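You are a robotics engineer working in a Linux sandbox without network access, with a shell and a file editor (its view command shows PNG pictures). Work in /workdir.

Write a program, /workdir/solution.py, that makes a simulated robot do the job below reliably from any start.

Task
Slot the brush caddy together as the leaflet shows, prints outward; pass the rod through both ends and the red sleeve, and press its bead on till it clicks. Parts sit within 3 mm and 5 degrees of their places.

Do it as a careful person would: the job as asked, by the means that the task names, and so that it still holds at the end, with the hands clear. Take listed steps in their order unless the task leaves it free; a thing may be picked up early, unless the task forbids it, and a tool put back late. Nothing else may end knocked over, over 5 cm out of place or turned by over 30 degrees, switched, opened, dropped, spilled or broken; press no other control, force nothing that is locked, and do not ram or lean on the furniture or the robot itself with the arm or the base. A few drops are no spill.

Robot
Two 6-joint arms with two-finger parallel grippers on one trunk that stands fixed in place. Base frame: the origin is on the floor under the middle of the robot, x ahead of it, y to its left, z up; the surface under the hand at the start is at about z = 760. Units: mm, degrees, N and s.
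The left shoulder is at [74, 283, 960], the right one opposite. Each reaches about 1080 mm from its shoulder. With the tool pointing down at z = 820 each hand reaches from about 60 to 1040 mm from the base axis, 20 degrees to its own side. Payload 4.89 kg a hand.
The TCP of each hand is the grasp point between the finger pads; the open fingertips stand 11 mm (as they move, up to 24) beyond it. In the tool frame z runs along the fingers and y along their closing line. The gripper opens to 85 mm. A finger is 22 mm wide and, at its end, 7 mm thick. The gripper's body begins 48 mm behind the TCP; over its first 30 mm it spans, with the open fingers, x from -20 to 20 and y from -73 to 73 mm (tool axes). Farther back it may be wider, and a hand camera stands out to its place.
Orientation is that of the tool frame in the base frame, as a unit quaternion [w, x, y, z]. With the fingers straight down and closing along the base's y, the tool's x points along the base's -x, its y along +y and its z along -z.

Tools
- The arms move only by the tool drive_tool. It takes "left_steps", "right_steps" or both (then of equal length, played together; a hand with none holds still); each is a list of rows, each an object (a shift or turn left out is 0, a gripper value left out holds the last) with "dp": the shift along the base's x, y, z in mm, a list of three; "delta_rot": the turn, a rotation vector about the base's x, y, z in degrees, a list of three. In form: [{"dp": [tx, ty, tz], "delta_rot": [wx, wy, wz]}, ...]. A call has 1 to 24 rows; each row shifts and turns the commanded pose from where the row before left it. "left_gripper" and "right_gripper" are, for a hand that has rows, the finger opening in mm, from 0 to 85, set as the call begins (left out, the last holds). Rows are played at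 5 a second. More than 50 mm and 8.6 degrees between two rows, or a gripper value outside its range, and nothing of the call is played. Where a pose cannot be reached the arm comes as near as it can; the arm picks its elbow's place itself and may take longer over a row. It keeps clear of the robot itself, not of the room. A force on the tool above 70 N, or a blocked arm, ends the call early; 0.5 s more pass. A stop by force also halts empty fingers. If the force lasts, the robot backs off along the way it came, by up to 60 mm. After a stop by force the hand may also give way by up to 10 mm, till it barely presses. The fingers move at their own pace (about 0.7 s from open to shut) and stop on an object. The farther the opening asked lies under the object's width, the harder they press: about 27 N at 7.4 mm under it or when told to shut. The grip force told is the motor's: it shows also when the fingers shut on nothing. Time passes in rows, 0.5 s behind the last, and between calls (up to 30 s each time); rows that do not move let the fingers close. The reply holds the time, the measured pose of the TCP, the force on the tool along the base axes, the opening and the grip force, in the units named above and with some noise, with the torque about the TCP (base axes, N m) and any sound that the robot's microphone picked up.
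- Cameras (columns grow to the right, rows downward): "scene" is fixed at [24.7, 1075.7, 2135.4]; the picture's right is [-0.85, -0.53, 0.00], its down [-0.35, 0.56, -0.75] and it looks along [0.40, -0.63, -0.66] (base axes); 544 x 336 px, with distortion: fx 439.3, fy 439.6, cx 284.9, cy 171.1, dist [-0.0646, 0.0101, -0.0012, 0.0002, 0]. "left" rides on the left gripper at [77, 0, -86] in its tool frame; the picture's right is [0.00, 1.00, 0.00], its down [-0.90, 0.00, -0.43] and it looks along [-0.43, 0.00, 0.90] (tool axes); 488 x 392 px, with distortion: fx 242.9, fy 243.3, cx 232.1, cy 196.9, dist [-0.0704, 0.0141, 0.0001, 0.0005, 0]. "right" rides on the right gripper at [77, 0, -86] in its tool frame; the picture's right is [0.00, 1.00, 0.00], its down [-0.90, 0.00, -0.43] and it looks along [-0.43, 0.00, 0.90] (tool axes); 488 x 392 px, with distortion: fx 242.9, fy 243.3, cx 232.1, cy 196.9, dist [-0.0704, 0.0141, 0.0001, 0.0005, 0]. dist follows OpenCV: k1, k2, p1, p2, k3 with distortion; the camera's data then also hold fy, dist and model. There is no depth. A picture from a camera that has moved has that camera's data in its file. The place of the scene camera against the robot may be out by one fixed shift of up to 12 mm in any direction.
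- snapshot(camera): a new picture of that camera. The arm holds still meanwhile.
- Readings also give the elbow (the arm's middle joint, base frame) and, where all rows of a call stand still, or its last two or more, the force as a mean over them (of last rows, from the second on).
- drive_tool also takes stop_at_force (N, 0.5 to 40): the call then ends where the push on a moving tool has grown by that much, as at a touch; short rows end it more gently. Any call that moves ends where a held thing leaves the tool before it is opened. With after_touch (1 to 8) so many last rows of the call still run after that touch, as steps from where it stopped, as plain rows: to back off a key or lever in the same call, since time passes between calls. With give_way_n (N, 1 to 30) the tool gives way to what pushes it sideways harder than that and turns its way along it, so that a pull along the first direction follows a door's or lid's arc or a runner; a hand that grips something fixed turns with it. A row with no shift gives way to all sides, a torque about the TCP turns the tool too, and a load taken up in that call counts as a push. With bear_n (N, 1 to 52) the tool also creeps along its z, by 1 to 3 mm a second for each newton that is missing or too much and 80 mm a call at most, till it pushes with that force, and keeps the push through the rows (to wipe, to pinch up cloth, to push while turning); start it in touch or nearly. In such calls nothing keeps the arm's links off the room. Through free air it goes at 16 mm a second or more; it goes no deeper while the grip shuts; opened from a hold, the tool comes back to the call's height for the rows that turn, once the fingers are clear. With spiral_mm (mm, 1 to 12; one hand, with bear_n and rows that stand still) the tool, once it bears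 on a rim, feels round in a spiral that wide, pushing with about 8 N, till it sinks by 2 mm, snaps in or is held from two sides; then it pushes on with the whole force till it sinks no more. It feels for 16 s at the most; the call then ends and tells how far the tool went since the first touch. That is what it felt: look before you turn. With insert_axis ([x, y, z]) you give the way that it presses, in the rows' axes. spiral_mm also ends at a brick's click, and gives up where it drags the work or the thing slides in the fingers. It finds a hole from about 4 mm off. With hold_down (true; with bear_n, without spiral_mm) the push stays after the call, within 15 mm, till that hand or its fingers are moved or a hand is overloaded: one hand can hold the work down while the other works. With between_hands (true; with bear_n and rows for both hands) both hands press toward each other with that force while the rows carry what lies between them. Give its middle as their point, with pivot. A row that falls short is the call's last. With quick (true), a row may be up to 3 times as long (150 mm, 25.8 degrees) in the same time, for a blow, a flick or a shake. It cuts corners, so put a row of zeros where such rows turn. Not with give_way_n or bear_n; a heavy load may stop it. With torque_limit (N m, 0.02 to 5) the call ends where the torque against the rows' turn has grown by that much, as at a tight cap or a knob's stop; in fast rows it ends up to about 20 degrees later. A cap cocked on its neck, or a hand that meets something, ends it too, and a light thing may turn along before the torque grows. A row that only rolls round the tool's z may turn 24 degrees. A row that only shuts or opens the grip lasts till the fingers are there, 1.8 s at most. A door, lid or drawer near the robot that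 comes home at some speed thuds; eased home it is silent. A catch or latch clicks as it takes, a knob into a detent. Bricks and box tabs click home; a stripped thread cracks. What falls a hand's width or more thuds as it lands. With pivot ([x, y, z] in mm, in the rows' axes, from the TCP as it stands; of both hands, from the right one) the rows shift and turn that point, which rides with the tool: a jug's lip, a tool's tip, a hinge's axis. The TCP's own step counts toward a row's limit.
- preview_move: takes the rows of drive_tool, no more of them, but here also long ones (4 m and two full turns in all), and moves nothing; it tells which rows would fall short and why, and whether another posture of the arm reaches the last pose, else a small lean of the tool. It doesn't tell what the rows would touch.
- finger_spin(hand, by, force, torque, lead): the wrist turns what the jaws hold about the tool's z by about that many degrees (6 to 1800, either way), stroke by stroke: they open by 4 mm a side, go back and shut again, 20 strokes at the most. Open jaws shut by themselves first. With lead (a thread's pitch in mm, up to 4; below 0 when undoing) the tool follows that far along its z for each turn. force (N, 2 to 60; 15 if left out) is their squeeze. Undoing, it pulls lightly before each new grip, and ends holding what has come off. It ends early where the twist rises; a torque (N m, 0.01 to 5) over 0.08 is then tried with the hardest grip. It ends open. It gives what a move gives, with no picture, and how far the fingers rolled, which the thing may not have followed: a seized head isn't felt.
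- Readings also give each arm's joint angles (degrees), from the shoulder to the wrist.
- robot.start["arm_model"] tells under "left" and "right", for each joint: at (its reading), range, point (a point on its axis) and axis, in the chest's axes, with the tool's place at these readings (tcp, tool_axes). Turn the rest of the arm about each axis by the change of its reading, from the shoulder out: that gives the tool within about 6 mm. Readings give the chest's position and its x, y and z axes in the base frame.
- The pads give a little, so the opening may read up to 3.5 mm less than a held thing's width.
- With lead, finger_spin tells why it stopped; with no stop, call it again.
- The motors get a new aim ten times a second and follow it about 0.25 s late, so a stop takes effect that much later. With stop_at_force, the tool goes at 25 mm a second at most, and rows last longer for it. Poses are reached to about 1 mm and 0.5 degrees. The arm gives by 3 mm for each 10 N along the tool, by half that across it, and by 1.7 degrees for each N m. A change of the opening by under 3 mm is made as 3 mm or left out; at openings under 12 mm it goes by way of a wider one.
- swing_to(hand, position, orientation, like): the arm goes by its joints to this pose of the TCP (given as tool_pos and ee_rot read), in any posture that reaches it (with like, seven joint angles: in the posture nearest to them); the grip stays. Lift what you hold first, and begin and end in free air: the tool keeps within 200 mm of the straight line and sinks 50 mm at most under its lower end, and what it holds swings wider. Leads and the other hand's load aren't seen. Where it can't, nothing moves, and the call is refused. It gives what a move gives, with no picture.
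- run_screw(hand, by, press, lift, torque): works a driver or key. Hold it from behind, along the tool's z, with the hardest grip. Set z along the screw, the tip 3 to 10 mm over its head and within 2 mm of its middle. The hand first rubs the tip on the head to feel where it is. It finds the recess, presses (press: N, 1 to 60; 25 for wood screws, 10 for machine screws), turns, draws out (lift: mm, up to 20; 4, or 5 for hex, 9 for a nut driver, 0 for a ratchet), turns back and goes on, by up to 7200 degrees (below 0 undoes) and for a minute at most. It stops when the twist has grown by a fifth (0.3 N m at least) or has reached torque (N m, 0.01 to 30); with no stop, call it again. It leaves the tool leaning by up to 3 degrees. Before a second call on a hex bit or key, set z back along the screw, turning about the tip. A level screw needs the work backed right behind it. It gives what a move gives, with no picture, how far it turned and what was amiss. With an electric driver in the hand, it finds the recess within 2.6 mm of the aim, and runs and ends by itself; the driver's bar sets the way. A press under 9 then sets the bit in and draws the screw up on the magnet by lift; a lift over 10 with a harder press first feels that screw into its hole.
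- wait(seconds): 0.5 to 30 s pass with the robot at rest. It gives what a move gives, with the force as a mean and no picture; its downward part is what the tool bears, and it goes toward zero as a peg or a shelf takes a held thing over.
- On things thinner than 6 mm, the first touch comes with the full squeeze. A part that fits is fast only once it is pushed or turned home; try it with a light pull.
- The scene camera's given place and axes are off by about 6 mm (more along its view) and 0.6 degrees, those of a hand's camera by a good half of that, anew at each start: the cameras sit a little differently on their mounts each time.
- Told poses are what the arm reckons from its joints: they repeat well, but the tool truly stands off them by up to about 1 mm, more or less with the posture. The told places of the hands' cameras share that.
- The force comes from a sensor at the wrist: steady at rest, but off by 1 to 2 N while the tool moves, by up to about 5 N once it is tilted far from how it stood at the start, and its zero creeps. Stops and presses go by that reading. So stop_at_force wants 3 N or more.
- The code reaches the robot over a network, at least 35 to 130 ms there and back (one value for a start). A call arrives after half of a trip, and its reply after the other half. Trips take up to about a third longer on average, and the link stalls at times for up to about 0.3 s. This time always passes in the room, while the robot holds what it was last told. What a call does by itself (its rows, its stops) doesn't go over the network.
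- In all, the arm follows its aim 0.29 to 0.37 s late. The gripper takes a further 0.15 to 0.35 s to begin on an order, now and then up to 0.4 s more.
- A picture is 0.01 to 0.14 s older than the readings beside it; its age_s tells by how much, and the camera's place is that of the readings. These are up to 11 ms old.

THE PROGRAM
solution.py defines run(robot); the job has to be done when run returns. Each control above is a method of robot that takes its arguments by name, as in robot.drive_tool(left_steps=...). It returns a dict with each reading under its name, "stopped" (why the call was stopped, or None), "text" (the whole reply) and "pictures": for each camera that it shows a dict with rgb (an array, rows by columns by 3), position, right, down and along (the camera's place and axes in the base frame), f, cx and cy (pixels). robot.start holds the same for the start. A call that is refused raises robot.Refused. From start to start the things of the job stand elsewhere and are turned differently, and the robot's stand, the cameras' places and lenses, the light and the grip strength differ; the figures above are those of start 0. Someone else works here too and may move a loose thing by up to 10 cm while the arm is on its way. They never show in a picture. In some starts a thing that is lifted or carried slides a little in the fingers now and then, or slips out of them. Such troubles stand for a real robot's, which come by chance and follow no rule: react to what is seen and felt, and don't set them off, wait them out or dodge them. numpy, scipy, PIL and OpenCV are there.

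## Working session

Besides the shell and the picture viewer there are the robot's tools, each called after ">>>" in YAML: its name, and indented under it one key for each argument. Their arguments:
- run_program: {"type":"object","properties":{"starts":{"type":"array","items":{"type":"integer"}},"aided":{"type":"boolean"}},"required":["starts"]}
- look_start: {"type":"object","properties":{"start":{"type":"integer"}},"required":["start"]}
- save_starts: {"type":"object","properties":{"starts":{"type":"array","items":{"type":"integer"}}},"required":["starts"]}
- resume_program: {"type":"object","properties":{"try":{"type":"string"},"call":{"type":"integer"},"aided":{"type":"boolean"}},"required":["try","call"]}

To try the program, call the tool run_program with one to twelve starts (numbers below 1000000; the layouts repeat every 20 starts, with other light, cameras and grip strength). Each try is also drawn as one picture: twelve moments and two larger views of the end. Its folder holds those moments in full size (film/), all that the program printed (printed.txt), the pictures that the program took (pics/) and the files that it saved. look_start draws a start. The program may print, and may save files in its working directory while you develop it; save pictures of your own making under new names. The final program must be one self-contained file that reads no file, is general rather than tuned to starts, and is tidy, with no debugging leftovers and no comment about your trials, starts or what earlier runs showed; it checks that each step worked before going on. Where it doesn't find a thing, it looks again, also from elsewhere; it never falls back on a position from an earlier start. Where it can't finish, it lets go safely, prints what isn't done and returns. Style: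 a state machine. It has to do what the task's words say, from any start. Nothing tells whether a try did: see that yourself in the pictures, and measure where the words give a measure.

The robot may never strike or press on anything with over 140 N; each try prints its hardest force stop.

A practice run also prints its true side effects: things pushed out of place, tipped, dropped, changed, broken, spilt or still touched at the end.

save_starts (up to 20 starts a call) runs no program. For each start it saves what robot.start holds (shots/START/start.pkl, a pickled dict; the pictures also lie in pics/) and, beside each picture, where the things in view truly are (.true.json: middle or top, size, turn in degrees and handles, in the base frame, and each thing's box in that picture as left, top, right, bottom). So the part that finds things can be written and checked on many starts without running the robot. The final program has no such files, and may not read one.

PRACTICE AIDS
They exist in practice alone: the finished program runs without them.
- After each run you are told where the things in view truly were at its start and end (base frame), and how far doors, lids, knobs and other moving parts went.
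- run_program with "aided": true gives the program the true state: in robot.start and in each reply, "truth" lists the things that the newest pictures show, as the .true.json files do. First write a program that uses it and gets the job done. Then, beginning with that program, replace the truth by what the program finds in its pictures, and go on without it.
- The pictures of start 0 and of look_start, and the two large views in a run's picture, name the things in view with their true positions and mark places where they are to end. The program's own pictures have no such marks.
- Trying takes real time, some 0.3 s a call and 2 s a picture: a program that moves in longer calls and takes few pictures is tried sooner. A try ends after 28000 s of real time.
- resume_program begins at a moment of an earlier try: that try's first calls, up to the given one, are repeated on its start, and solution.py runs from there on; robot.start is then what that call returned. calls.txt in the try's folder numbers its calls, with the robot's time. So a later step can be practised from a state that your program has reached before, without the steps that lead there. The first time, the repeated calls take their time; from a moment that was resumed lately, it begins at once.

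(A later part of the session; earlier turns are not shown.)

```bash
cd /workdir && cat src/c_find.py src/d_hand.py
```

```text
# ---------------------------------------------------------------------------------------------------------------------
# Finding things

LEVELS = FLOOR_LEVEL, BOARD_LEVEL, TABLE_LEVEL = np.array([0, -FLOOR_THICKNESS, -FLOOR_THICKNESS - BOARD_THICKNESS])
WORKTOP = 760.0

# Samples of each paint from the shade to full light, as tints less the tint of the floor's top
PAINTS = {
    "cream": [(-0.05, 0.12, -1.0), (-0.07, 0.14, -0.5), (-0.11, 0.21, -0.1), (-0.14, 0.28, 0.25)],
    "sky": [(-0.26, 0.38, -1.15), (-0.24, 0.35, -0.8), (-0.31, 0.44, -0.4), (-0.33, 0.45, 0.1)],
    "wood": [(0.17, -0.2, -1.4), (0.13, -0.16, -0.9), (0.03, -0.05, -0.45), (0.05, -0.09, -0.2), (0, 0, 0)],
    "yellow": [(0.08, -0.72, -1.1), (0.08, -0.62, -0.6), (0.02, -0.55, -0.2), (0.0, -0.42, 0.1)],
    "red": [(1.0, 0.29, -2.0), (0.95, 0.29, -1.4), (0.8, 0.29, -0.9)],
    "blue": [(-0.4, 0.82, -2.0), (-0.42, 0.82, -1.3), (-0.38, 0.75, -0.6)],
    "board": [(0.15, -0.05, -1.2), (0.12, -0.06, -0.65), (0.08, 0.02, -0.55), (0.03, 0.11, -0.4)],
    "table": [(-0.24, 0.22, -0.35), (-0.25, 0.23, 0.1)],
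    "black": [(-0.3, 0.5, -2.4), (-0.15, 0.19, -2.4), (-0.25, 0.36, -1.8), (-0.15, 0.19, -1.6), (-0.16, 0.22, -1.1)],
}
PAINT_OF = {"floor": "wood", "end": "cream", "side": "sky", "long": "wood", "short": "yellow", "sleeve": "red",
            "rod": "wood", "bead": "blue"}


class Part(Body):
    """A part of the kit. Its parent is the caddy once it is in there, a tool while it is held, and else nothing."""

    def __init__(self, kind, local, parent=None):
        super().__init__(SHAPES[kind], local, parent)
        self.kind, self.points = kind, surface_of(kind)
        self.is_plate = isinstance(self.shape, Slab)

    @property
    def middle(self):
        return apply(self.pose, self.shape.middle)

    def distance_from(self, pose):
        """The farthest that any point of the part would have to go to get to that pose."""
        return np.linalg.norm(apply(pose, self.points) - apply(self.pose, self.points), axis=1).max()

    def racks(self, board):
        """The rack that would hold this part, if it stands on the board's level as a racked one does."""
        pose, foot = self.pose, apply(self.pose, self.points)[:, 2].min() - board
        if abs(pose[2, 2]) > 0.15 or abs(foot - (0 if self.is_plate else 14)) > 6:
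            return []
        along = unit(np.cross(pose[:3, 2], Z) if self.is_plate else pose[:3, 2] * [1, 1, 0])
        return [Body(RACKS[self.kind], frame(along, Z, (*self.middle[:2], board)))]

    def symmetries(self):
        """The turns that leave the part as it is. For round parts the first points their y downward."""
        if self.is_plate:
            return [np.eye(4)] + [turn(y=180)] * (self.kind not in PRINTED)
        level = turn(z=np.degrees(np.arctan2(self.pose[2, 0], -self.pose[2, 1])))
        return [level @ turn(z=spin) @ flip for spin in range(0, 360, 15)
                for flip in [np.eye(4)] + [turn(y=180)] * (self.kind == "sleeve")]


@lru_cache(maxsize=None)
def surface_of(kind):
    return SHAPES[kind].surface(4.0)


def dark_spots(channel, size):
    """How much darker than its surroundings each pixel is, for spots up to that size."""
    return cv2.morphologyEx(np.log(cv2.GaussianBlur(channel, (0, 0), 0.8)), cv2.MORPH_BLACKHAT, np.ones((size, size)))


def floor_pose(view):
    """The pose of the floor's top face, known by its three dark mortises in a row, or None."""
    spots = view.valid & (dark_spots(view.rgb.mean(2), 13) > 0.45)
    _, _, stats, centres = cv2.connectedComponentsWithStats(spots.astype(np.uint8))
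    rays = view.rays(centres[(stats[:, cv2.CC_STAT_AREA] > 20) & (stats[:, cv2.CC_STAT_AREA] < 1200)])
    rays = rays[rays[:, 2] < -0.4]
    rays = rays / -rays[:, 2:]
    candidates = []
    for a, b in combinations(rays, 2):
        drop = 2 * END_Y / np.linalg.norm(a - b)
        if 0 < view.pose[2, 3] - drop - WORKTOP < 150 and np.linalg.norm(rays - (a + b) / 2, axis=1).min() * drop < 5:
            along = unit(a - b) * np.sign((a - b)[1])
            pose = frame(np.cross(along, Z), along, view.pose[:3, 3] + drop * (a + b) / 2)
            floor = Body(SHAPES["floor"], pose @ shift(z=-FLOOR_THICKNESS / 2))
            bright, dark = (np.log(view.colours(apply(pose, points)).mean(1)) for points in (
                [(x, y, 0) for x in (-50, -30, 30, 50) for y in (-95, -60, 0, 60, 95)],
                [(x, y, 0) for x in (-14, 0, 14) for y in (-END_Y, END_Y)] + [(0, y, 0) for y in (-22, 0, 22)]))
            candidates.append((np.percentile(bright, 20) - np.percentile(dark, 80), floor))
    for _, floor in sorted(candidates, key=itemgetter(0), reverse=True)[:4]:
        share, length = support(fit([view], [floor], {floor: [4, 4, 15, 0.3, 0.3, 3]}), floor)
        if share > 0.5 and length > 250:
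            return floor.pose @ shift(z=FLOOR_THICKNESS / 2)
    return None


def tints(rgb):
    """Colours as the logarithms of red against green, of blue against green, and of green."""
    red, green, blue = np.moveaxis(np.log(rgb), -1, 0)
    return np.stack([red - green, blue - green, green], -1)


def floor_tint(views, floor):
    """How the camera of these views renders the floor's top."""
    points = apply(floor.pose, list(product(range(-56, 57, 16), range(-72, 73, 16), [FLOOR_THICKNESS / 2])))
    return np.median(np.vstack([tints(view.colours(points))[view.unblocked(points)] for view in views]), 0)


def paint_map(view):
    """For each pixel the name of the nearest paint, or none where all are far off."""
    scale = np.array([1, 1, 0.2])
    samples = np.vstack(list(PAINTS.values())) * scale
    names = np.array([name for name, tones in PAINTS.items() for _ in tones])
    seen = tints(cv2.GaussianBlur(view.rgb, (0, 0), 0.8) + 1) - view.camera.floor_tint
    gap, nearest = cKDTree(samples).query(seen * scale)
    return np.where(gap < 0.1 + 0.2 * np.linalg.norm(samples[nearest, :2], axis=-1), names[nearest], "none")


def edge_map(view):
    change = np.linalg.norm(np.gradient(cv2.GaussianBlur(view.rgb, (0, 0), 0.8), axis=(0, 1)), axis=(0, 3))
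    return cv2.GaussianBlur(np.clip(change / 14 - 0.4, 0, 1), (0, 0), 1.0)


def random_turns(shape, count, resting):
    """Random orientations: any at all, or those in which the shape would stand or lie on a level top."""
    if not resting:
        return Rotation.from_quat(RNG.normal(size=(count, 4))).as_matrix()
    rests = [turn(x=90), turn(x=90), turn(x=-90), turn()] if isinstance(shape, Slab) else [turn(x=90)]
    spins = Rotation.from_rotvec(np.outer(RNG.uniform(-np.pi, np.pi, count), Z)).as_matrix()
    return spins @ RNG.choice(rests, count)[:, :3, :3]


def climb(score, turns, places, freedom):
    """Improve many poses at once by ever smaller random steps. Returns them with their scores."""
    for spread in np.geomspace(12, 1, 24):
        steps = spread * np.multiply(freedom, random_steps(len(turns), 12))
        steps[:, 0] = 0
        twists = Rotation.from_rotvec(steps[..., 3:].reshape(-1, 3), degrees=True).as_matrix()
        turns, places = twists.reshape(-1, 12, 3, 3) @ turns[:, None], places[:, None] + steps[..., :3]
        scores = score(turns, places)
        best = np.arange(len(turns)), scores.argmax(1)
        turns, places, scores = turns[best], places[best], scores[best]
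    return turns, places, scores


def shows_print(views, plate, others):
    """Whether the plate's print is on its +z face: the face that the views show with more of other colours."""
    grid = plate.points[(plate.points[:, 2] > 0) & (plate.shape.flat_distance(*plate.points[:, :2].T) < -7)]
    verdict = 0.0
    for view in views:
        eye = apply(inverse(plate.pose), view.pose[:3, 3])
        points = apply(plate.pose, grid * [1, 1, np.sign(eye[2])])
        points = points[view.unblocked(points, others)]
        if abs(unit(eye)[2]) > 0.3 and len(points) > 40:
            hues = tints(view.colours(points))[:, :2]
            mottled = np.mean(np.linalg.norm(hues - np.median(hues, 0), axis=1) > 0.09)
            verdict += len(points) * unit(eye)[2] * np.clip(mottled - 0.1, -0.1, 0.1)
    return verdict > 0


def toward_hole(views, bead, others):
    """The turn that points a bead's z at the dark spot of its hole."""
    ways = unit(RNG.normal(size=(1500, 3)))
    mouths, darkness, weight = apply(bead.pose, 10 * ways), 0, 0.5
    for view in views:
        eye = apply(inverse(bead.pose), view.pose[:3, 3])
        size = 2 * round(6 * view.focal / np.linalg.norm(eye)) + 1
        facing = np.maximum(ways @ unit(eye) - 0.45, 0) * view.unblocked(mouths, others) * (size / 9) ** 2
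        darkness = darkness + facing * view.colours(mouths, dark_spots(view.rgb[..., 2], size))
        weight = weight + facing
    way = ways[np.argmax(darkness / weight)]
    across = unit(np.cross(way, ways.mean(0)))
    return frame(across, np.cross(way, across))


class Finder:
    """Finds loose parts in any pose. The views vote for the cells that bear a paint or an edge, a part's shape is
    laid through the cells with most votes, and the likeliest poses are put to the test of its edges."""

    CELL = 4.0
    LOW, HIGH = np.array([-244, -500, TABLE_LEVEL - CELL]), np.array([248, 500, 164])

    def __init__(self, views, caddy, known):
        self.views, self.caddy, self.known = views, caddy, []
        self.size = ((self.HIGH - self.LOW) / self.CELL).astype(int)
        self.cells = self.LOW + self.CELL * np.indices(self.size).reshape(3, -1).T
        inside = np.pad(np.ones(self.size - 2, bool), 1).ravel()
        self.possible = inside & ((np.abs(self.cells[:, 0]) < 160) | (self.cells[:, 2] < 10))
        self.pixels = [self.pixel_numbers(view, apply(caddy, self.cells[self.possible])) for view in views]
        self.paints = [paint_map(view) for view in views]
        self.voters = [view.valid & (paints != "black") for view, paints in zip(views, self.paints)]
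        self.edge_votes = (self.tally(edge_map(view) * voters for view, voters in zip(views, self.voters))
                           / (self.tally(self.voters) + 2))
        for part in known:
            self.explain(part)

    @staticmethod
    def pixel_numbers(view, points):
        """The pixel that shows each point; for points out of sight it is one that is never valid."""
        pixels, depth = view.project(points)
        pixels = np.clip(np.rint(pixels), 0, np.array(view.valid.shape[::-1]) - 1).astype(np.int32)
        return (pixels[:, 1] * view.valid.shape[1] + pixels[:, 0]) * (depth > 60) * (depth < 600)

    def explain(self, part):
        """Take the pixels that show a known part out of the vote."""
        self.known.append(part)
        own = [PAINT_OF[part.kind], "none"] + ["blue"] * (part.kind == "rod")
        for view, paints, voters in zip(self.views, self.paints, self.voters):
            pixels, depth = view.project(apply(part.pose, part.points))
            shown, covered = view.shows(pixels) & (depth > 30), np.zeros(paints.shape, np.uint8)
            for pixel, distance in zip(pixels[shown], depth[shown]):
                cv2.circle(covered, np.rint(pixel).astype(int).tolist(), round(4 * view.focal / distance), 1, -1)
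            voters &= ~((covered > 0) & np.isin(paints, own))

    def tally(self, images):
        """For each cell the sum of what the views' images hold where they show it."""
        total = np.zeros(len(self.possible), np.float32)
        total[self.possible] = sum(np.float32(image).ravel()[pixels] for image, pixels in zip(images, self.pixels))
        return total

    def paint_votes(self, paint):
        """For each cell how well the views agree that it bears the paint. Bare ground behind it counts against it."""
        ground, ayes, noes = ["board", "table"] + ["wood"] * (paint != "wood"), [], []
        for view, paints, voters in zip(self.views, self.paints, self.voters):
            ayes.append((cv2.GaussianBlur(np.float32(paints == paint), (0, 0), 1.0) > 0.45) & voters)
            bare = cv2.erode(np.uint8(np.isin(paints, ground)), np.ones((3, 3))) * view.valid
            noes.append(3 * bare + 0.5 * (voters & ~ayes[-1]))
        ayes, noes = self.tally(ayes), self.tally(noes)
        return (ayes + 0.3) / (ayes + noes + 2.5)

    def evidence(self, kind):
        """What speaks for a part of this kind: weights, each for some votes at some points of the part."""
        inner, rim, outer = SHAPES[kind].landmarks()
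        paint = self.paint_votes(PAINT_OF[kind])
        if kind == "rod":
            head, blue = rim[:, 2] < KNOB_HALF, self.paint_votes("blue")
            terms = [(0.5, blue, inner[head]), (0.5, paint, inner[~head]), (-0.4, paint, outer[~head])]
        else:
            terms = [(1, paint, inner), (-0.6, paint, outer)]
        return terms + [(0.5 if PAINT_OF[kind] == "wood" else 0.25, self.edge_votes, rim)]

    def score(self, evidence, turns, places):
        """The weight of the evidence for poses in the caddy's frame."""
        total = 0
        for weight, votes, points in evidence:
            points = points[::1 + len(points) // 64] @ turns.swapaxes(-1, -2) + places[..., None, :]
            cells = np.moveaxis(np.rint((points - self.LOW) / self.CELL).astype(int), -1, 0)
            total += weight * votes[np.ravel_multi_index(cells, self.size, "clip")].mean(-1)
        return total

    def guesses(self, kind, evidence, resting):
        """Distinct poses for a part of this kind, the likeliest first."""
        shape, rim = SHAPES[kind], evidence[-1][2]
        _, seed_votes, seed_points = evidence[0]
        middle = seed_points.mean(0)
        score = partial(self.score, [(weight, votes, points - middle) for weight, votes, points in evidence])
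        odds = np.maximum(seed_votes - 0.5 * seed_votes.max(), 0).astype(float) ** 3
        seeds = self.cells[RNG.choice(len(odds), 20000, p=odds / odds.sum())]
        turns = random_turns(shape, len(seeds), resting)
        places = seeds - np.einsum("nij,nj->ni", turns, RNG.choice(seed_points, len(seeds)) - middle)
        freedom = [1, 1, 1, not resting, not resting, 1]
        if resting and isinstance(shape, Slab):
            foot = np.minimum(turns[:, 2] * (shape.low - middle), turns[:, 2] * (shape.high - middle)).sum(1)
            places[:, 2], freedom[2] = LEVELS[np.abs(places[:, 2] + foot - LEVELS[:, None]).argmin(0)] - foot, 0
        best = np.argsort(-score(turns, places))[:200]
        turns, places, scores = climb(score, turns[best], places[best], freedom)
        tried = []
        for index in np.argsort(-scores):
            pose = self.caddy @ frame(*turns[index].T[:2], places[index]) @ shift(*-middle)
            if all(np.percentile(earlier.query(apply(pose, rim))[0], 90) > 14 for earlier in tried):
                tried.append(cKDTree(apply(pose, rim)))
                yield pose

    def test(self, kind, pose):
        """The share of its edges that a part has in the views when it is fitted from this pose on, and that part."""
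        part = Part(kind, pose)
        near = [view for view in self.views if self.pixel_numbers(view, part.middle[None])[0]]
        board = self.caddy[2, 3] + BOARD_LEVEL
        hunt(near, part, [4, 4, 4, 3, 3, 3], self.known + part.racks(board))
        share, length = support(fit(near, [part], {part: [3] * 6}, self.known + part.racks(board), (3, 2)), part)
        part.commit()
        middle = apply(inverse(self.caddy), part.middle)
        return share * length / (length + 20) * np.all((self.LOW < middle) & (middle < self.HIGH)), part

    def find(self, kind, least_share):
        """One more part of this kind, or None."""
        evidence, tests = self.evidence(kind), []

        def merit(test):
            pose = inverse(self.caddy) @ test[1].pose
            return test[0] + self.score(evidence, pose[:3, :3], pose[:3, 3])

        for pose in islice(chain(*zip(self.guesses(kind, evidence, True), self.guesses(kind, evidence, False))), 8):
            if kind == "bead":
                pose = pose @ toward_hole(self.views, Part(kind, pose), self.known)
            tests.append(self.test(kind, pose))
            if tests[-1][0] > 0.7:
                break
        if kind in ("side", "short", "long"):
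            upended = shift(*SHAPES[kind].middle) @ turn(x=180) @ shift(*-SHAPES[kind].middle)
            tests.append(self.test(kind, max(tests, key=merit)[1].pose @ upended))
        share, part = max(tests, key=merit)
        if share < least_share:
            return None
        if kind in PRINTED and not shows_print(self.views, part, self.known):
            part.put(part.pose @ turn(y=180))
        self.explain(part)
        return part


# ---------------------------------------------------------------------------------------------------------------------
# The arms

class Setback(Exception):
    """Something has not gone as planned."""


class Lost(Setback):
    """What is known of a part's place no longer holds: it has to be found anew."""

    def __init__(self, part, reason):
        super().__init__(f"the {part.kind} {reason}")
        self.part = part


def camera_pose(picture):
    axes = Rotation.from_matrix(np.column_stack([picture[name] for name in ("right", "down", "along")]))
    return shift(*picture["position"]) @ turn(*axes.as_rotvec(degrees=True))


class Hand:
    """One arm with its gripper and camera. tool is where it stands, aim where it was last told to go."""

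    ROWS = 24

    def __init__(self, robot, name, side):
        self.robot, self.name, self.side = robot, name, side
        self.partner = self.load = self.taken_at = None
        self.read(robot.start)
        self.aim = self.tool.local.copy()
        self.told_mount = inverse(self.aim) @ camera_pose(robot.start["pictures"][name])
        self.camera = Camera(self.told_mount)

    def read(self, reply):
        w, *xyz = reply[f"{self.name}_ee_rot"]
        pose = shift(*reply[f"{self.name}_tool_pos"])
        pose[:3, :3] = Rotation.from_quat([*xyz, w]).as_matrix()
        self.tool = Node(pose)
        self.gap = reply[f"{self.name}_finger_gap"]
        self.force = np.array(reply[f"{self.name}_wrist_force"])
        if self.load:
            self.load.parent = self.tool

    @property
    def position(self):
        return self.tool.local[:3, 3]

    def bodies(self, with_camera=True):
        return [Body(shape, pose, self.tool) for shape, pose in hand_shapes(self.gap, with_camera)]

    def surface(self):
        """Points all over the hand and its load, in the tool frame."""
        points = hand_surface(round(self.gap))
        return np.vstack([points, apply(self.load.relative, self.load.points)]) if self.load else points

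    def look(self):
        picture = self.robot.snapshot(camera=self.name)["pictures"][self.name]
        self.tool.local[:3, :3] = camera_pose(picture)[:3, :3] @ self.told_mount[:3, :3].T
        return View(picture, self.tool, self.camera, self.bodies(with_camera=False) + self.partner.bodies())

    def eye_pose(self, target, yaw, tilt, distance):
        """The tool pose that puts the target in the middle of the picture. A yaw above 0 looks in from its side."""
        tool = attitude(-self.side * yaw, tilt)
        return shift(*target - apply(tool @ self.camera.pose, distance * Z)) @ tool

    def rows(self, poses):
        """Rows from the aim through the poses, in the tenths that the robot works in, and the pose where they end."""
        rows, pose = [], self.aim
        for goal in poses:
            step, rotation = np.round(goal[:3, 3] - pose[:3, 3], 1), np.round(rotation_between(pose, goal), 1)
            rows.append({"dp": step.tolist(), "delta_rot": rotation.tolist()})
            pose = shift(*pose[:3, 3] + step) @ turn(*rotation) @ shift(*-pose[:3, 3]) @ pose
        return rows, pose

    def through(self, goals, stride, angle=8.0):
        poses = [self.aim]
        for goal in goals:
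            poses += path(poses[-1], goal, stride, angle)
        return poses[1:]

    def reaches(self, *goals):
        rows = self.rows(self.through(goals, 300.0, 45.0))[0]
        return f"{self.name} hand would fall short" not in self.robot.preview_move(**{f"{self.name}_steps": rows})

    def drive(self, *goals, stride=30.0, **options):
        """Move through the goals. Returns why the move was stopped, or None."""
        poses = self.through(goals, stride)
        for first in range(0, len(poses), self.ROWS):
            rows, end = self.rows(poses[first:first + self.ROWS])
            reply = self.robot.drive_tool(**{f"{self.name}_steps": rows}, **options)
            self.take_in(reply, end)
            self.partner.check_load(reply)
            if reply["stopped"]:
                return reply["stopped"]
        return None

    def drive_with_partner(self, goal, partner_goal):
        """One row for both hands. Returns the reply's text."""
        (rows, end), (partner_rows, partner_end) = self.rows([goal]), self.partner.rows([partner_goal])
        reply = self.robot.drive_tool(**{f"{self.name}_steps": rows, f"{self.partner.name}_steps": partner_rows})
        self.partner.take_in(reply, partner_end)
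        self.take_in(reply, end)
        return reply["text"]

    def take_in(self, reply, end):
        """Bring the readings and the aim up to date after rows that were to end at that pose."""
        self.read(reply)
        if reply["stopped"] and "row's line" in reply["stopped"]:
            way = unit(end[:3, 3] - self.aim[:3, 3])
            end = shift(*way * (way @ (self.position - end[:3, 3]))) @ end
        elif reply["stopped"]:
            end = self.tool.local.copy()
        self.aim = end
        self.check_load(reply)

    def check_load(self, reply):
        if self.load and reply[f"{self.name}_finger_gap"] < 2:
            raise Lost(self.unload(), f"slipped out of the {self.name} hand")

    def move(self, *goals, stride=30.0):
        stopped = self.drive(*goals, stride=stride)
        if stopped and "left the tool" in stopped:
            self.drive(self.aim)
        if stopped or difference(self.tool.local, self.aim)[0] > 10:
            raise Setback(f"the {self.name} hand did not get there: {stopped or 'out of reach'}")

    def move_by(self, way, stride=15.0):
        self.move(shift(*way) @ self.aim, stride=stride)

    def feel(self, way, *forces, stride=2.0):
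        """Go straight along the way, but stop at a touch of the first force; from a touch go on with the next one.
        Returns the distance that is left."""
        goal = shift(*way) @ self.aim
        for force in forces:
            if not self.drive(goal, stride=stride, stop_at_force=force):
                break
        return unit(way) @ (goal[:3, 3] - self.position)

    @contextmanager
    def venture(self):
        """For a straight move into a tight place: after a setback the hand backs out the way it came."""
        start = self.aim
        try:
            yield
        except Setback:
            self.drive(start, stride=8.0)
            raise

    def set_gap(self, gap):
        if abs(gap - self.gap) > 2:
            self.drive(self.aim, **{f"{self.name}_gripper": gap})

    def loosen(self):
        self.set_gap(min(self.gap + 18, 85))

    def take(self, part):
        if self.partner.load is part:
            self.partner.unload()
        part.put(part.pose, self.tool)
        self.load, self.taken_at = part, self.aim

    def unload(self, parent=None):
        part, self.load = self.load, None
        part.put(part.pose, parent)
        return part

    def nudge(self, goal):
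        """Move so that the load comes from where it was measured to the goal."""
        self.move(goal @ inverse(self.load.pose) @ self.tool.local, stride=10.0)
```

```bash
cd /workdir && cat src/e_bench.py
```

```text
# ---------------------------------------------------------------------------------------------------------------------
# The work place: what is known to stand where, and moving, measuring and gripping among it

# Standard deviations of poses: three shifts and three turns, in the thing's own axes
TOOL_ERROR = [0.5, 0.5, 0.5, 0.1, 0.1, 0.1]
MOUNT_ERROR = [4, 4, 4, 0.6, 0.6, 0.6]
CADDY_PLAY = [0.3, 0.3, 0.1, 0.05, 0.05, 0.1]
SEATED_PLAY = [0.3, 0.3, 0.3, 0.4, 0.4, 0.2]
PLATE_IN_HAND = [3, 3, 0.3, 0.4, 0.4, 3]
ROUND_IN_HAND = [0.3, 2, 3, 3, 0.5, 0]
SLEEVE_BETWEEN_ENDS = [0.2, 1, 0.1, 1, 0.2, 0]
ROD_IN_HOLES = [0.7, 0.7, 3, 0.7, 0.7, 0]

RACK_HEIGHT, PART_HEIGHT = 28.0, 160.0
APPROACH, MARGIN = 50.0, 12.0
NEAR_PARKING, FAR_PARKING = [(-20, 300, 260), (-100, 300, 260)], [(40, 400, 400), (-40, 400, 340), (-120, 380, 300)]


def play(part, deviation):
    """The same deviation for every shift and turn that shows on the part."""
    return [deviation] * 5 + [deviation * part.is_plate]


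class Bench:
    def __init__(self, robot):
        self.hands = self.left, self.right = Hand(robot, "left", 1), Hand(robot, "right", -1)
        self.left.partner, self.right.partner = self.right, self.left
        self.caddy = Node(np.eye(4))
        self.floor = Part("floor", shift(z=BOARD_LEVEL / 2), self.caddy)
        self.board = Body(BOARD, shift(z=(BOARD_LEVEL + TABLE_LEVEL) / 2), self.caddy)
        self.parts, self.racks = [], []

    def at(self, x=0.0, y=0.0, z=0.0):
        return apply(self.caddy.pose, [x, y, z])

    @property
    def along(self):
        return self.caddy.pose[:3, 1]

    @property
    def missing(self):
        return list((KIT - Counter(part.kind for part in self.parts)).elements())

    def clearance(self, hand, poses, gap=None, ignored=None):
        """The least distance, up to 24 mm, from all known things of the hand and its load at these poses.
        With a gap it is that of the empty hand opened so far."""
        surface = hand.surface() if gap is None else hand_surface(round(gap))
        points = np.vstack([apply(pose, surface) for pose in poses])
        least = min(24.0, points[:, 2].min() - self.at(z=TABLE_LEVEL)[2])
        for body in [self.floor, self.board] + self.parts + self.racks + hand.partner.bodies():
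            if body not in (hand.load, ignored):
                local = apply(inverse(body.pose), points)
                near = ((local > body.shape.low - least) & (local < body.shape.high + least)).all(1)
                least = body.shape.distance(local[near]).min(initial=least)
        return least

    def route(self, hand, goal, detour):
        """The corners of the lowest clear way to the goal, up, across and down, or None. A detour draws it toward
        the robot. While a part is missing the way stays above the height that any part can have."""
        surface, start = hand.surface(), hand.aim
        ground = self.at(z=BOARD_LEVEL)[2] + (PART_HEIGHT if self.missing else RACK_HEIGHT)
        for level in min(start[2, 3], goal[2, 3]) + np.arange(0, 320, 15.0):
            a, b = (shift(z=max(0.0, level - pose[2, 3])) @ pose for pose in (start, goal))
            bends = [shift(x=min(a[0, 3], b[0, 3]) - detour - pose[0, 3]) @ pose for pose in (a, b) if detour]
            corners = [a, *bends, b]
            across = [a] + [pose for leg in zip(corners, corners[1:]) for pose in path(*leg, 12.0, 6.0)]
            lowest = min(apply(pose, surface)[:, 2].min() for pose in across)
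            if lowest > ground + MARGIN and self.clearance(hand, across) >= MARGIN:
                least = min(self.clearance(hand, [start]) - 1, 2.0), 1.0
                legs = path(start, a, 8.0), path(b, goal, 8.0)
                return corners if all(self.clearance(hand, leg) >= room for leg, room in zip(legs, least)) else None
        return None

    def try_travel(self, hand, goal, gap=None, beyond=()):
        """Go to the goal and have the fingers at that gap there, if the way is clear and it and the poses beyond
        it are in reach. Near things the hand comes down by feel."""
        if gap is not None:
            hand.set_gap(min(gap, hand.gap))
        routes = (self.route(hand, goal, detour) for detour in (0, 150))
        corners = next((corners for corners in routes if corners and hand.reaches(*corners, goal, *beyond)), None)
        if corners is None:
            return False
        drop = corners[-1][2, 3] - goal[2, 3]
        if drop > 1 and self.clearance(hand, [goal]) < 20:
            hand.move(*corners)
            with hand.venture():
                if hand.feel(-drop * Z, 10, stride=5.0) > 3:
                    raise Setback(f"the {hand.name} hand met something on its way down")
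        else:
            hand.move(*corners, goal)
        hand.aim = shift(*0.4 * (hand.position - hand.aim[:3, 3])) @ hand.aim
        if gap is not None:
            hand.set_gap(gap)
        return True

    def travel(self, hand, goal, gap=None):
        if not self.try_travel(hand, goal, gap):
            raise Setback(f"the {hand.name} hand has no clear way")

    def park(self, hand, far=False):
        places = FAR_PARKING if far else NEAR_PARKING + FAR_PARKING
        goals = [shift(*self.at(x, hand.side * y, z)) @ attitude() for x, y, z in places]
        parked = any(difference(hand.aim, goal)[0] < 20 for goal in goals)
        if not parked and not any(self.try_travel(hand, goal) for goal in goals):
            raise Setback(f"the {hand.name} hand cannot get out of the way")

    def try_look(self, hand, target, yaw, tilt, distance):
        """A view of the target from that station, or None."""
        goal, gap = hand.eye_pose(target, yaw, tilt, distance), None if hand.load else 85
        return hand.look() if self.clearance(hand, [goal], gap) > 20 and self.try_travel(hand, goal, gap) else None

    def look_at(self, hand, target, stations):
        """A view of the target from the first of the stations (yaw, tilt, distance) that the hand can take."""
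        for extra, (yaw, tilt, distance) in product((0, 50, 100), stations):
            view = self.try_look(hand, target, yaw, tilt, distance + extra)
            if view:
                return view
        raise Setback(f"the {hand.name} hand has no place to look from")

    def measure(self, views, subjects, reaches=(8, 4, 2, 2)):
        """Fit the subjects, each within its deviations, against the floor and the parts in the caddy."""
        anchors = [part for part in self.parts if part.parent is self.caddy and part not in subjects]
        freedom = {**{view.tool: TOOL_ERROR for view in views}, **{part: SEATED_PLAY for part in anchors},
                   self.caddy: CADDY_PLAY, **subjects}
        bodies = [self.floor] + anchors + [node for node in subjects if isinstance(node, Part)]
        found = fit(views, bodies, freedom, [part for part in self.parts if part not in bodies], reaches)
        for node in [self.caddy, *subjects]:
            node.commit()
        return found

    def locate(self, views, part, deviations):
        """Measure a part from where it is thought to be, and hunt about for a pose that matches its edges better.
        An edge out of sight counts as half borne out. A part that cannot be made out is lost."""
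        start, best, best_share = part.local, part.local, 0.0
        for attempt in range(16):
            if attempt:
                step = min(attempt - 1, 3) * np.multiply(deviations, RNG.normal(size=6))
                part.local = (best if attempt % 2 else start) @ shift(*step[:3]) @ turn(*step[3:])
                hunt(views, part, 2 * np.array(deviations), self.parts)
            share, length = support(self.measure(views, {part: deviations}), part)
            share = (share * length + 5) / (length + 10)
            if share > best_share + 0.02:
                best, best_share = part.local, share
            if attempt and best_share > 0.68:
                break
        part.local = best
        if best_share < 0.6:
            raise Lost(part, "is not to be seen where it should be")

    def settle(self, hand, watch, deviations, place):
        """Measure the load, also in the other hand's view, and correct it till it is at that pose in the caddy."""
        for _ in range(5):
            self.locate([hand.look(), watch], hand.load, deviations)
            away = hand.load.distance_from(self.caddy.pose @ place)
            hand.nudge(self.caddy.pose @ place)
            if away < 3:
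                return
            watch = hand.partner.look()
        raise Setback(f"the {hand.load.kind} does not come to rest where it should")

    def grip_opening(self, hand, part, goal, width):
        """The opening with which the hand can come in to the goal and shut on the part there, or None."""
        way_in = path(shift(*APPROACH * way_out(goal)) @ goal, goal, 8.0)
        if self.clearance(hand, [goal], width, part) > -1.5:
            for opening in (min(width + 20, 85), min(width + 10, 85)):
                if self.clearance(hand, way_in, opening) > 1.5:
                    return opening
        return None

    def try_grip(self, hand, part, grasp, width):
        """Take the part with the tool at grasp in its frame, after a last look. False if the hand cannot get there."""
        goal = part.pose @ grasp
        opening, out = self.grip_opening(hand, part, goal, width), APPROACH * way_out(goal)
        if opening is None or not self.try_travel(hand, shift(*out) @ goal, opening, beyond=[goal]):
            return False
        self.locate([hand.look()], part, play(part, 1))
        hand.move(shift(*out) @ part.pose @ grasp)
        with hand.venture():
            if hand.feel(-out, 6, stride=5.0) > 2:
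                raise Lost(part, "has something in the fingers' way")
            hand.set_gap(0)
            hand.drive(hand.aim)
            if abs(hand.gap - width) > max(3.5, width / 6):
                hand.set_gap(opening)
                raise Lost(part, "has not come between the fingers")
        hand.take(part)
        return True


def way_out(tool):
    """The most upward way between the fingers."""
    return unit(Z - tool[2, 1] * tool[:3, 1])
```

```bash
cd /workdir && cat src/f_job.py
```

```text
# ---------------------------------------------------------------------------------------------------------------------
# The leaflet's steps, in the caddy's frame

class State(Enum):
    FIND_FLOOR = auto()
    CALIBRATE = auto()
    SEARCH = auto()
    CHOOSE = auto()
    PICK = auto()
    HAND_OVER = auto()
    PUT_BACK = auto()
    LINE_UP_PLATE = auto()
    INSERT_PLATE = auto()
    CHECK_PLATE = auto()
    PRESS_PLATE = auto()
    HOLD_SLEEVE = auto()
    THREAD_ROD = auto()
    PUSH_ROD = auto()
    CHECK_ROD = auto()
    OFFER_BEAD = auto()
    PRESS_BEAD = auto()
    CENTRE_HANDLE = auto()
    INSPECT = auto()
    LEAVE = auto()
    END = auto()


def hold(x, y, z, yaw, tilt=0.0, depth=0.0):
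    """The fingertips' pose, from the origin of a part's place."""
    return shift(x, y, z) @ attitude(yaw, tilt) @ shift(z=depth)


class Step:
    """A part's place, the side of the hand that puts it there and that hand's holds, the best first.

    The job goes on with the state when_held once the part is in a hand, and with when_in once it is in the caddy.
    """

    def __init__(self, name, kind, place, side, holds, width, when_held, when_in=None):
        self.name, self.kind, self.place, self.side, self.holds = name, kind, place, side, holds
        self.width, self.when_held, self.when_in = width, when_held, when_in

    def grasps(self, hand):
        """The tool's poses in the part's frame. The other hand takes the holds in mirror image."""
        mirror = np.diag([1, hand.side * self.side, 1, 1])
        origin = inverse(self.place) @ shift(*self.place[:3, 3])
        return [origin @ mirror @ pose @ mirror @ shift(z=-fingertip(self.width)) for pose in self.holds]


class PlateStep(Step):
    """A plate is lined up at the height hover over its place, watched from the stations, and let go at the height
    let_go. skew is the turn with which it comes down between parts that leave it little room."""

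    def __init__(self, name, kind, place, side, holds, hover, stations, let_go=0.0, skew=0.0):
        super().__init__(name, kind, place, side, holds, PLY, State.LINE_UP_PLATE, State.CHECK_PLATE)
        self.hover, self.stations, self.let_go, self.skew = hover, stations, let_go, skew


LEFT, RIGHT = 1, -1
ACROSS = [(60, 30, 230), (40, 30, 230), (90, 30, 230), (110, 30, 230)]
ALONG = [(30, 30, 240), (50, 30, 240)]
END_HOLDS = [hold(0, 0, 108, 0)]
SIDE_HOLDS = [hold(0, 0, z, 90) for z in (36, 50)]
OUTER_SHORT_HOLDS = [hold(-14, 0, 44, 0, 38)]
KNOB_Y = END_Y + PLY / 2 + 0.5 + KNOB_HALF

SLEEVE = Step("sleeve", "sleeve", shift(z=HANDLE_Z) @ turn(x=-90), LEFT,
              [hold(0, 30, 0, -90, 25, 12.5), hold(0, 30, 0, -90, 25, 5), hold(0, 21, 0, -90, 0, 7)],
              22, State.HOLD_SLEEVE)
ROD = Step("rod", "rod", shift(0, -KNOB_Y, HANDLE_Z) @ turn(x=-90), RIGHT,
           [hold(0, 70, 0, 90, 30, 13), hold(0, 70, 0, 90, 15, 4.5)], 10, State.THREAD_ROD, State.PUSH_ROD)
BEAD = Step("bead", "bead", shift(0, KNOB_Y, HANDLE_Z) @ turn(z=180) @ turn(x=-90), LEFT,
            [hold(0, 3, 0, -90, tilt, 2.5) for tilt in (0, 25, 45)], 22, State.OFFER_BEAD)
STEPS = [
    PlateStep("left end", "end", frame(-X, Z, (0, END_Y, 0)), LEFT, END_HOLDS, 16, ACROSS),
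    PlateStep("right end", "end", frame(X, Z, (0, -END_Y, 0)), LEFT, END_HOLDS, 16, ACROSS),
    PlateStep("long divider", "long", frame(Y, Z), RIGHT, [hold(0, 0, 33, 90, -5)], 16, ALONG, skew=22),
    PlateStep("near side", "side", frame(-Y, Z, (-SIDE_X, 0, 0)), RIGHT, SIDE_HOLDS, 70, ALONG),
    PlateStep("far side", "side", frame(Y, Z, (SIDE_X, 0, 0)), RIGHT, SIDE_HOLDS, 70, ALONG),
    PlateStep("left short divider", "short", frame(X, Z, (0, DIVIDER_Y, 0)), LEFT, OUTER_SHORT_HOLDS, 70, ACROSS, 10),
    PlateStep("middle short divider", "short", frame(X, Z), LEFT, [hold(-22, 0, 34, 0)], 70, ACROSS),
    PlateStep("right short divider", "short", frame(X, Z, (0, -DIVIDER_Y, 0)), LEFT, OUTER_SHORT_HOLDS, 70, ACROSS, 10),
    SLEEVE, ROD, BEAD,
]

# Where a plate that lies flat is taken by its edges: x, y, the closing line's angle from x, and the width there
EDGE_HOLDS = {"end": [(0, 88, 0, 71)], "long": [(x, 28, 90, 56) for x in (-62, 62)],
              "side": [(x, 32, 90, 64) for x in (-55, 55)], "short": [(x, 28, 90, 56) for x in (-24, 24)]}

LOOKOUTS = [(480, 170, 1120), (620, 170, 1180), (380, 170, 1120), (520, 380, 1200)]
ALL_ROUND = [(0, -25), (0, 20), (80, 15), (135, 5), (-70, 10)]
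SWINGS = [0, 30, -30, 60, -60]
DITHER = [(0, 0), (0, 0), (0.8, 0.8), (-0.8, -0.8), (0.8, -0.8), (-0.8, 0.8)]


def lean(tool):
    return np.linalg.norm(lean_and_yaw(tool)[:3])


def awkwardness(hand, tool):
    return lean(tool) + 0.1 * abs(lean_and_yaw(tool)[3] + 30 * hand.side)


def hands_apart(gap, other, other_gap):
    """The distance between a hand and another one at that pose in its tool frame."""
    points = apply(other, hand_surface(round(other_gap)))
    return min(Body(shape, pose).distance(points).min() for shape, pose in hand_shapes(gap))


def edge_grasps(plate):
    """Grasps, each with its width, that come at a face of the plate and take it by two edges."""
    for depth, (x, y, angle, width), face, spin in product((8, 4), EDGE_HOLDS[plate.kind], (0, 180), (-90, 90)):
        yield shift(x, y) @ turn(z=angle + spin) @ turn(y=face) @ shift(z=depth - fingertip(width)), width


def face_grasps(plate):
    """Grasps, each with its width, that come at any edge of the plate and take it by its faces."""
    shape = plate.shape
    half = shape.high - shape.middle
    for across, angle, slant, spin in product((0, -0.55, 0.55), range(0, 360, 90), (0, -35, 35), (0, 180)):
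        inward, sideways = turn(z=angle)[:3, :2].T
        tips = shape.middle - inward * (half - 20) + sideways * across * half
        if shape.distance(tips - 8 * inward) < -2.9:
            yield shift(*tips) @ turn(z=angle + slant) @ frame(Y, Z) @ turn(z=spin) @ shift(z=-fingertip(PLY)), PLY


# ---------------------------------------------------------------------------------------------------------------------
# The state machine. Each state is the method of its name and returns the next one. After a setback the job goes on
# from CHOOSE, which takes up the first step that is not done at the point where it stands.

class Job(Bench):
    def __init__(self, robot):
        super().__init__(robot)
        self.robot = robot
        self.done, self.setbacks = {}, Counter()
        self.step, self.part, self.hand = STEPS[0], None, self.left
        self.pressed = False

    def work(self, state=State.FIND_FLOOR):
        while state is not State.END:
            try:
                state = getattr(self, state.name.lower())()
            except (Setback, self.robot.Refused) as setback:
                print(f"Setback in {state.name} ({self.step.name}): {setback}")
                state = self.after_setback(state, setback)
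        undone = [step.name for step in STEPS if step not in self.done]
        print("Not done: " + ", ".join(undone) if undone else "The caddy is together.")

    def after_setback(self, state, setback):
        if isinstance(setback, Lost):
            self.parts = [part for part in self.parts if part is not setback.part]
            self.done = {step: part for step, part in self.done.items() if part is not setback.part}
        self.setbacks[self.step] += 1
        if state is State.LEAVE:
            return State.END
        if self.setbacks[self.step] >= len(DITHER):
            return State.LEAVE
        return state if state in (State.FIND_FLOOR, State.CALIBRATE) else State.CHOOSE

    @property
    def dither(self):
        """A small offset that differs with each new try at a step."""
        return DITHER[self.setbacks[self.step]]

    def placed(self, step, x=0.0, y=0.0, z=0.0):
        """The step's place in the base frame, with an offset along the caddy's axes."""
        return self.caddy.pose @ shift(x, y, z) @ step.place

    def make_room(self, hand, target):
        """Send the other hand aside, unless it is holding the sleeve for the rod."""
        if hand.partner.load not in self.done.values():
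            self.park(hand.partner, far=any(hand.side * (p - self.at())[1] < -100 for p in (target, hand.position)))

    def survey(self, hand, y, swing=0.0):
        """Views from all round of the stretch of the board at y."""
        target = self.at(0, y, 10)
        self.make_room(hand, target)
        views = (self.try_look(hand, target, yaw + swing, tilt, 340) for yaw, tilt in ALL_ROUND)
        return [view for view in views if view]

    # Finding the work

    def find_floor(self):
        for x, y, z in LOOKOUTS:
            for hand in self.hands:
                raised = shift(z=max(0.0, z - hand.aim[2, 3])) @ hand.aim
                hand.move(raised, shift(x, hand.side * y, raised[2, 3]) @ attitude(0, -10))
            for hand in self.hands:
                pose = floor_pose(hand.look())
                if pose is not None:
                    self.caddy.put(pose)
                    return State.CALIBRATE
        raise Setback("the caddy's floor is not to be seen")

    def calibrate(self):
        """Find the floor exactly, how each camera sits on its hand, and how it renders colours."""
        views = {hand: self.survey(hand, 0) for hand in (self.right, self.left)}
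        if min(map(len, views.values())) < 2:
            raise Setback("the floor cannot be seen from enough sides")
        freedom = {self.caddy: [5, 5, 5, 0.3, 0.3, 3], **{hand.camera: MOUNT_ERROR for hand in self.hands}}
        if support(self.measure(list(chain(*views.values())), freedom, (16, 8, 4, 2)), self.floor)[0] < 0.5:
            print("The floor is not where it seemed to be.")
            self.setbacks[self.step] += 1
            return State.FIND_FLOOR if self.setbacks[self.step] < 3 else State.LEAVE
        for hand in self.hands:
            hand.camera.floor_tint = floor_tint(views[hand], self.floor)
        return State.SEARCH

    def search(self):
        """Look over the whole board for the parts whose place is not known, if need be again from other sides."""
        first = not self.parts
        for swing, least_share in ((0, 0.6), (-35, 0.5)):
            views = []
            for hand, y in ((self.left, 0), (self.left, 250), (self.right, -250)):
                views += self.survey(hand.partner if hand.load else hand, y, swing)
            finder = Finder(views, self.caddy.pose, [self.floor] + self.parts)
            found = [part for part in (finder.find(kind, least_share) for kind in self.missing) if part]
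            self.parts += found
            if first:
                self.racks += [rack for part in found for rack in part.racks(self.at(z=BOARD_LEVEL)[2])]
            if not self.missing:
                return State.CHOOSE
        print("Not found: " + ", ".join(self.missing))
        return State.LEAVE

    # Fetching a part

    def choose(self):
        for hand in self.hands:
            if hand.load and hand.load not in self.parts:
                self.hand = hand
                return State.PUT_BACK
        if self.missing:
            return State.SEARCH
        self.step = step = next((step for step in STEPS if step not in self.done), None) or BEAD
        if step in self.done:
            return State.INSPECT
        free = [part for part in self.parts if part.kind == step.kind and part not in self.done.values()]
        board = self.at(z=BOARD_LEVEL)[2]
        self.part = min(free, key=lambda part: (part.parent is None, len(part.racks(board)), part.middle[0]))
        if self.part.parent is None:
            return State.PICK
        if self.part.parent is self.caddy:
            return step.when_in
        self.hand = self.left if self.left.load is self.part else self.right
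        if min(max(difference(inverse(self.part.relative), grasp)) for grasp in step.grasps(self.hand)) < 14:
            return step.when_held
        if self.part.is_plate:
            return State.HAND_OVER
        raise Lost(self.part, "has slid too far in the fingers")

    def ways_to_take(self):
        """Hands with a turn of the part's frame, a grasp in that frame and the width there, the best first. A plate
        that cannot be taken as it is to be held is taken in any other way."""
        part, step = self.part, self.step
        own = self.left if step.side == LEFT else self.right
        hands = [own] + [own.partner] * part.is_plate
        groups = [(hand, [(symmetry, grasp, step.width) for symmetry in part.symmetries()])
                  for hand in hands for grasp in step.grasps(hand)]
        groups += [(hand, [(np.eye(4), *way) for way in chain(edge_grasps(part), face_grasps(part))])
                   for hand in hands if part.is_plate]
        for hand, ways in groups:
            tools = [part.pose @ symmetry @ grasp for symmetry, grasp, _ in ways]
            costs = [awkwardness(hand, tool) + self.setbacks[step] * RNG.uniform(0, 3) for tool in tools]
            yield from ((hand, *ways[i]) for i in np.argsort(np.round(costs), kind="stable") if lean(tools[i]) < 60)

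    def pick(self):
        part, pose = self.part, self.part.pose
        for hand, symmetry, grasp, width in list(self.ways_to_take()):
            part.put(pose @ symmetry)
            self.make_room(hand, part.middle)
            if self.try_grip(hand, part, grasp, width):
                hand.move_by((RACK_HEIGHT + MARGIN + 1) * way_out(hand.aim), stride=12.0)
                return State.CHOOSE
        raise Lost(part, "lies where the fingers cannot get at it")

    def hand_over(self):
        """Pass a plate to the other hand, which takes it as it is to be held or else, to pass it back, by its edges.
        Both hands lean inward, well above the work."""
        giver, taker, plate = self.hand, self.hand.partner, self.part
        self.park(taker)
        held = plate.relative
        ways = [(symmetry, grasp, PLY) for symmetry in plate.symmetries() for grasp in self.step.grasps(taker)]
        by_edges = [(np.eye(4), *way) for way in edge_grasps(plate)]
        for swing, (symmetry, grasp, width) in chain(product(SWINGS, ways), product(SWINGS, by_edges)):
            taking = held @ symmetry @ grasp
            if abs(taking[2, 2]) > 0.6 or hands_apart(giver.gap, taking, min(width + 20, 85)) < 4:
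                continue
            both = frame(unit(taking[:3, 2] - Z), unit(taking[:3, 2] + Z), taking[:3, 3])
            meeting = shift(*self.at(-40, 0, 300)) @ turn(z=swing) @ frame(giver.side * Y, -Z) @ inverse(both)
            plate.put(giver.tool.pose @ held @ symmetry, giver.tool)
            if (taker.reaches(meeting @ taking) and self.try_travel(giver, meeting)
                    and self.try_grip(taker, plate, grasp, width)):
                giver.loosen()
                giver.move_by(-60 * giver.aim[:3, 2])
                self.park(giver)
                return State.CHOOSE
        raise Lost(plate, "cannot be passed on")

    def put_back(self):
        self.set_down(self.hand)
        return State.CHOOSE

    # Plates

    def watch_plate(self):
        target = self.placed(self.step, z=self.step.hover + 15)[:3, 3]
        return self.look_at(self.hand.partner, target, self.step.stations)

    def line_up_plate(self):
        step, plate, hand = self.step, self.part, self.hand
        if plate.distance_from(self.placed(step, z=step.hover)) > 10:
            self.make_room(hand, self.at())
            self.travel(hand, self.placed(step, z=step.hover + 8) @ turn(y=step.skew) @ inverse(plate.relative))
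        self.settle(hand, self.watch_plate(), PLATE_IN_HAND, shift(*self.dither, step.hover) @ step.place)
        return State.INSERT_PLATE

    def insert_plate(self):
        step, hand = self.step, self.hand
        with hand.venture():
            if hand.feel(-(step.hover - step.let_go + 1) * Z, 7) > 3.5:
                raise Setback("it does not go in")
        hand.unload(self.caddy).put(self.placed(step), self.caddy)
        hand.set_gap(15)
        hand.move_by(60 * Z)
        self.pressed = False
        return State.CHECK_PLATE

    def check_plate(self):
        step, plate = self.step, self.part
        self.locate([self.hand.look(), self.watch_plate()], plate, play(plate, 3))
        offset = plate.middle - apply(self.placed(step), plate.shape.middle)
        if offset[2] < 2.2 and np.linalg.norm(offset) < 3.5 and difference(plate.pose, self.placed(step))[1] < 4:
            plate.put(self.placed(step), self.caddy)
            self.done[step] = plate
            return State.CHOOSE
        if not self.pressed and np.linalg.norm(offset[:2]) < 5:
            return State.PRESS_PLATE
        plate.put(plate.pose)
        raise Setback("it does not sit right")

    def press_plate(self):
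        """Press a plate that stands proud home with the shut fingers."""
        step, plate, hand = self.step, self.part, self.hand
        self.pressed = True
        top = apply(plate.pose, plate.points)[:, 2].max()
        holding = self.placed(step) @ step.grasps(hand)[0]
        rise = top + 15 - apply(holding, fingertip(0) * Z)[2]
        self.travel(hand, shift(z=rise) @ holding, gap=0)
        start = hand.aim
        hand.feel(-(rise - step.let_go) * Z, 10)
        hand.move(shift(z=30) @ start)
        plate.put(self.placed(step), self.caddy)
        return State.CHECK_PLATE

    # The handle

    def hold_sleeve(self):
        """Hold the sleeve between the ends, in line with their holes."""
        sleeve, hand = self.part, self.left
        self.make_room(hand, self.at())
        self.travel(hand, self.placed(SLEEVE, z=36) @ inverse(sleeve.relative))
        watch = self.look_at(self.right, self.at(0, -20, HANDLE_Z), [(25, 35, 230)])
        self.settle(hand, watch, ROUND_IN_HAND, shift(y=self.dither[0], z=36) @ SLEEVE.place)
        with hand.venture():
            if hand.feel(-36 * Z, 4) > 2:
                raise Setback("it does not go between the ends")
        self.settle(hand, self.right.look(), SLEEVE_BETWEEN_ENDS, SLEEVE.place)
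        self.done[SLEEVE] = sleeve
        return State.CHOOSE

    def align_sleeve(self, views):
        sleeve = self.done[SLEEVE]
        self.locate(views, sleeve, SLEEVE_BETWEEN_ENDS)
        if sleeve.distance_from(self.placed(SLEEVE)) > 1.5:
            self.left.nudge(self.placed(SLEEVE))

    def thread_rod(self):
        """Pass the rod through the right end and into the sleeve, as far as the fingers on it allow."""
        rod, hand = self.part, self.right
        outside = KNOB_HALF - ROD_TIP - 6
        if rod.distance_from(self.placed(ROD, y=outside)) > 10:
            self.travel(hand, self.placed(ROD, y=outside - 25) @ inverse(rod.relative))
        self.align_sleeve([hand.look(), self.left.look()])
        self.settle(hand, self.left.look(), ROUND_IN_HAND, shift(self.dither[0], outside, self.dither[1]) @ ROD.place)
        with hand.venture():
            if hand.feel(30 * self.along, 4, stride=1.5) > 2 or hand.feel(70 * self.along, 6, stride=4.0) > 2:
                raise Setback("it does not go in")
        hand.unload(self.caddy)
        hand.loosen()
        hand.move_by(50 * Z)
        return State.PUSH_ROD

    def push_head(self, rod):
        """Push the rod's head to its place with the side of the right hand's shut fingers, and leave them there."""
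        hand, behind = self.right, (0, 0, -KNOB_HALF - PAD_HALF_WIDTH)
        pushing = self.caddy.pose @ attitude(90) @ shift(z=-8)
        self.travel(hand, shift(*apply(rod.pose, behind) - 6 * self.along - self.at()) @ pushing, gap=0)
        way = self.along @ (apply(self.placed(ROD), behind) - hand.position)
        if hand.feel(way * self.along, 4, 5, 6, stride=2.5) > 1.8:
            hand.move_by(-15 * self.along)
            raise Setback("the rod does not go home")
        rod.put(self.placed(ROD), self.caddy)

    def push_rod(self):
        rod, hand = self.part, self.right
        views = [self.left.look(), self.look_at(hand, self.at(0, -130, HANDLE_Z), [(20, 20, 230)])]
        self.locate(views, rod, ROD_IN_HOLES)
        if difference(rod.pose, self.placed(ROD))[1] > 5:
            raise Setback("it hangs askew")
        if self.left.load:
            self.align_sleeve(views)
        self.push_head(rod)
        hand.move_by(-15 * self.along)
        if self.left.load:
            self.left.unload().put(self.placed(SLEEVE), self.caddy)
            self.left.loosen()
            self.left.move_by(50 * Z)
        return State.CHECK_ROD

    def check_rod(self):
        rod, sleeve = self.part, self.done[SLEEVE]
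        views = [self.look_at(hand, self.at(0, 90 * hand.side, HANDLE_Z), [(20, 35, 220)]) for hand in self.hands]
        for step, part in ((ROD, rod), (SLEEVE, sleeve)):
            self.locate(views, part, ROD_IN_HOLES)
            if difference(part.pose, self.placed(step))[0] > 5:
                raise Setback(f"the {part.kind} is not in its place")
        self.done[ROD] = rod
        return State.CHOOSE

    def offer_bead(self):
        """Line the bead up with the rod's tip, and back the rod's head."""
        bead, rod, hand = self.part, self.done[ROD], self.left
        self.travel(hand, self.placed(BEAD, y=26) @ inverse(bead.relative))
        watch = self.look_at(self.right, self.at(0, 90, HANDLE_Z), [(10, 45, 200), (20, 35, 220)])
        self.measure([hand.look(), watch], {rod: [0.5, 0.5, 2, 0.3, 0.3, 0]})
        x, _, z = apply(rod.relative, ROD_TIP * Z) - BEAD.place[:3, 3]
        self.settle(hand, watch, ROUND_IN_HAND, shift(x + self.dither[0], 14, z + self.dither[1]) @ BEAD.place)
        self.push_head(rod)
        return State.PRESS_BEAD

    def press_bead(self):
        """Slide the bead onto the tip and press till it clicks, while the right hand stands its ground."""
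        hand, backing, along = self.left, self.right, self.along
        stand, idle = backing.position, hand.force
        with hand.venture():
            if hand.feel(-12 * along, 3, 4, stride=1.0) > 4:
                raise Setback("it does not go onto the tip")
        for _ in range(40):
            force = hand.force - idle
            if force @ along > 32:
                break
            give = 0.1 * (force - along * (force @ along))
            regain = 0.7 * along * (along @ (stand - backing.position))
            if "snap" in hand.drive_with_partner(shift(*give - 0.7 * along) @ hand.aim, shift(*regain) @ backing.aim):
                self.done[BEAD] = self.part
                break
        hand.drive_with_partner(hand.tool.local, shift(*-0.5 * along) @ backing.tool.local)
        backing.move_by(-15 * along)
        return State.CENTRE_HANDLE

    def centre_handle(self):
        """Bring the bead, and the rod with it, to its place, so that neither end is left leaning. Then let go."""
        hand = self.left
        hand.feel(self.along * (self.along @ (self.placed(BEAD)[:3, 3] - self.part.middle)), 4, stride=0.7)
        hand.unload(self.caddy)
        hand.loosen()
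        hand.move_by(15 * self.along)
        if BEAD not in self.done:
            print("The bead did not click.")
            return State.LEAVE
        return State.INSPECT

    # The end

    def inspect(self):
        views = [self.look_at(hand, self.at(0, 50 * hand.side, 90), [station])
                 for station in ((10, 40, 250), (70, 25, 270)) for hand in self.hands]
        found = self.measure(views, {part: play(part, 2) for part in self.parts}, (5, 3, 2))
        for step, part in list(self.done.items()):
            away = np.linalg.norm(part.middle - apply(self.placed(step), part.shape.middle))
            if away > 3 or difference(part.pose, self.placed(step))[1] > 5 or support(found, part)[0] < 0.35:
                print(f"The {step.name} seems to be out of its place ({away:.1f} mm).")
                del self.done[step]
        return State.LEAVE

    def set_down(self, hand):
        """Take the load back to where it came from if it can be, lower it till it touches, and let go."""
        on_rod = hand.load.kind == "sleeve" and any(p.kind == "rod" and p.parent is self.caddy for p in self.parts)
        if not on_rod:
            with suppress(Setback):
                self.make_room(hand, hand.taken_at[:3, 3])
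                self.try_travel(hand, shift(z=APPROACH) @ hand.taken_at)
                hand.feel((self.at(z=TABLE_LEVEL)[2] - hand.position[2]) * Z, 4, stride=4.0)
        if hand.load:
            hand.unload()
            hand.loosen()
            hand.move_by(APPROACH * way_out(hand.aim))

    def leave(self):
        for hand in (self.right, self.left):
            if hand.load:
                self.set_down(hand)
        if self.parts:
            for hand in self.hands:
                self.park(hand)
        return State.END


def run(robot):
    Job(robot).work()
```

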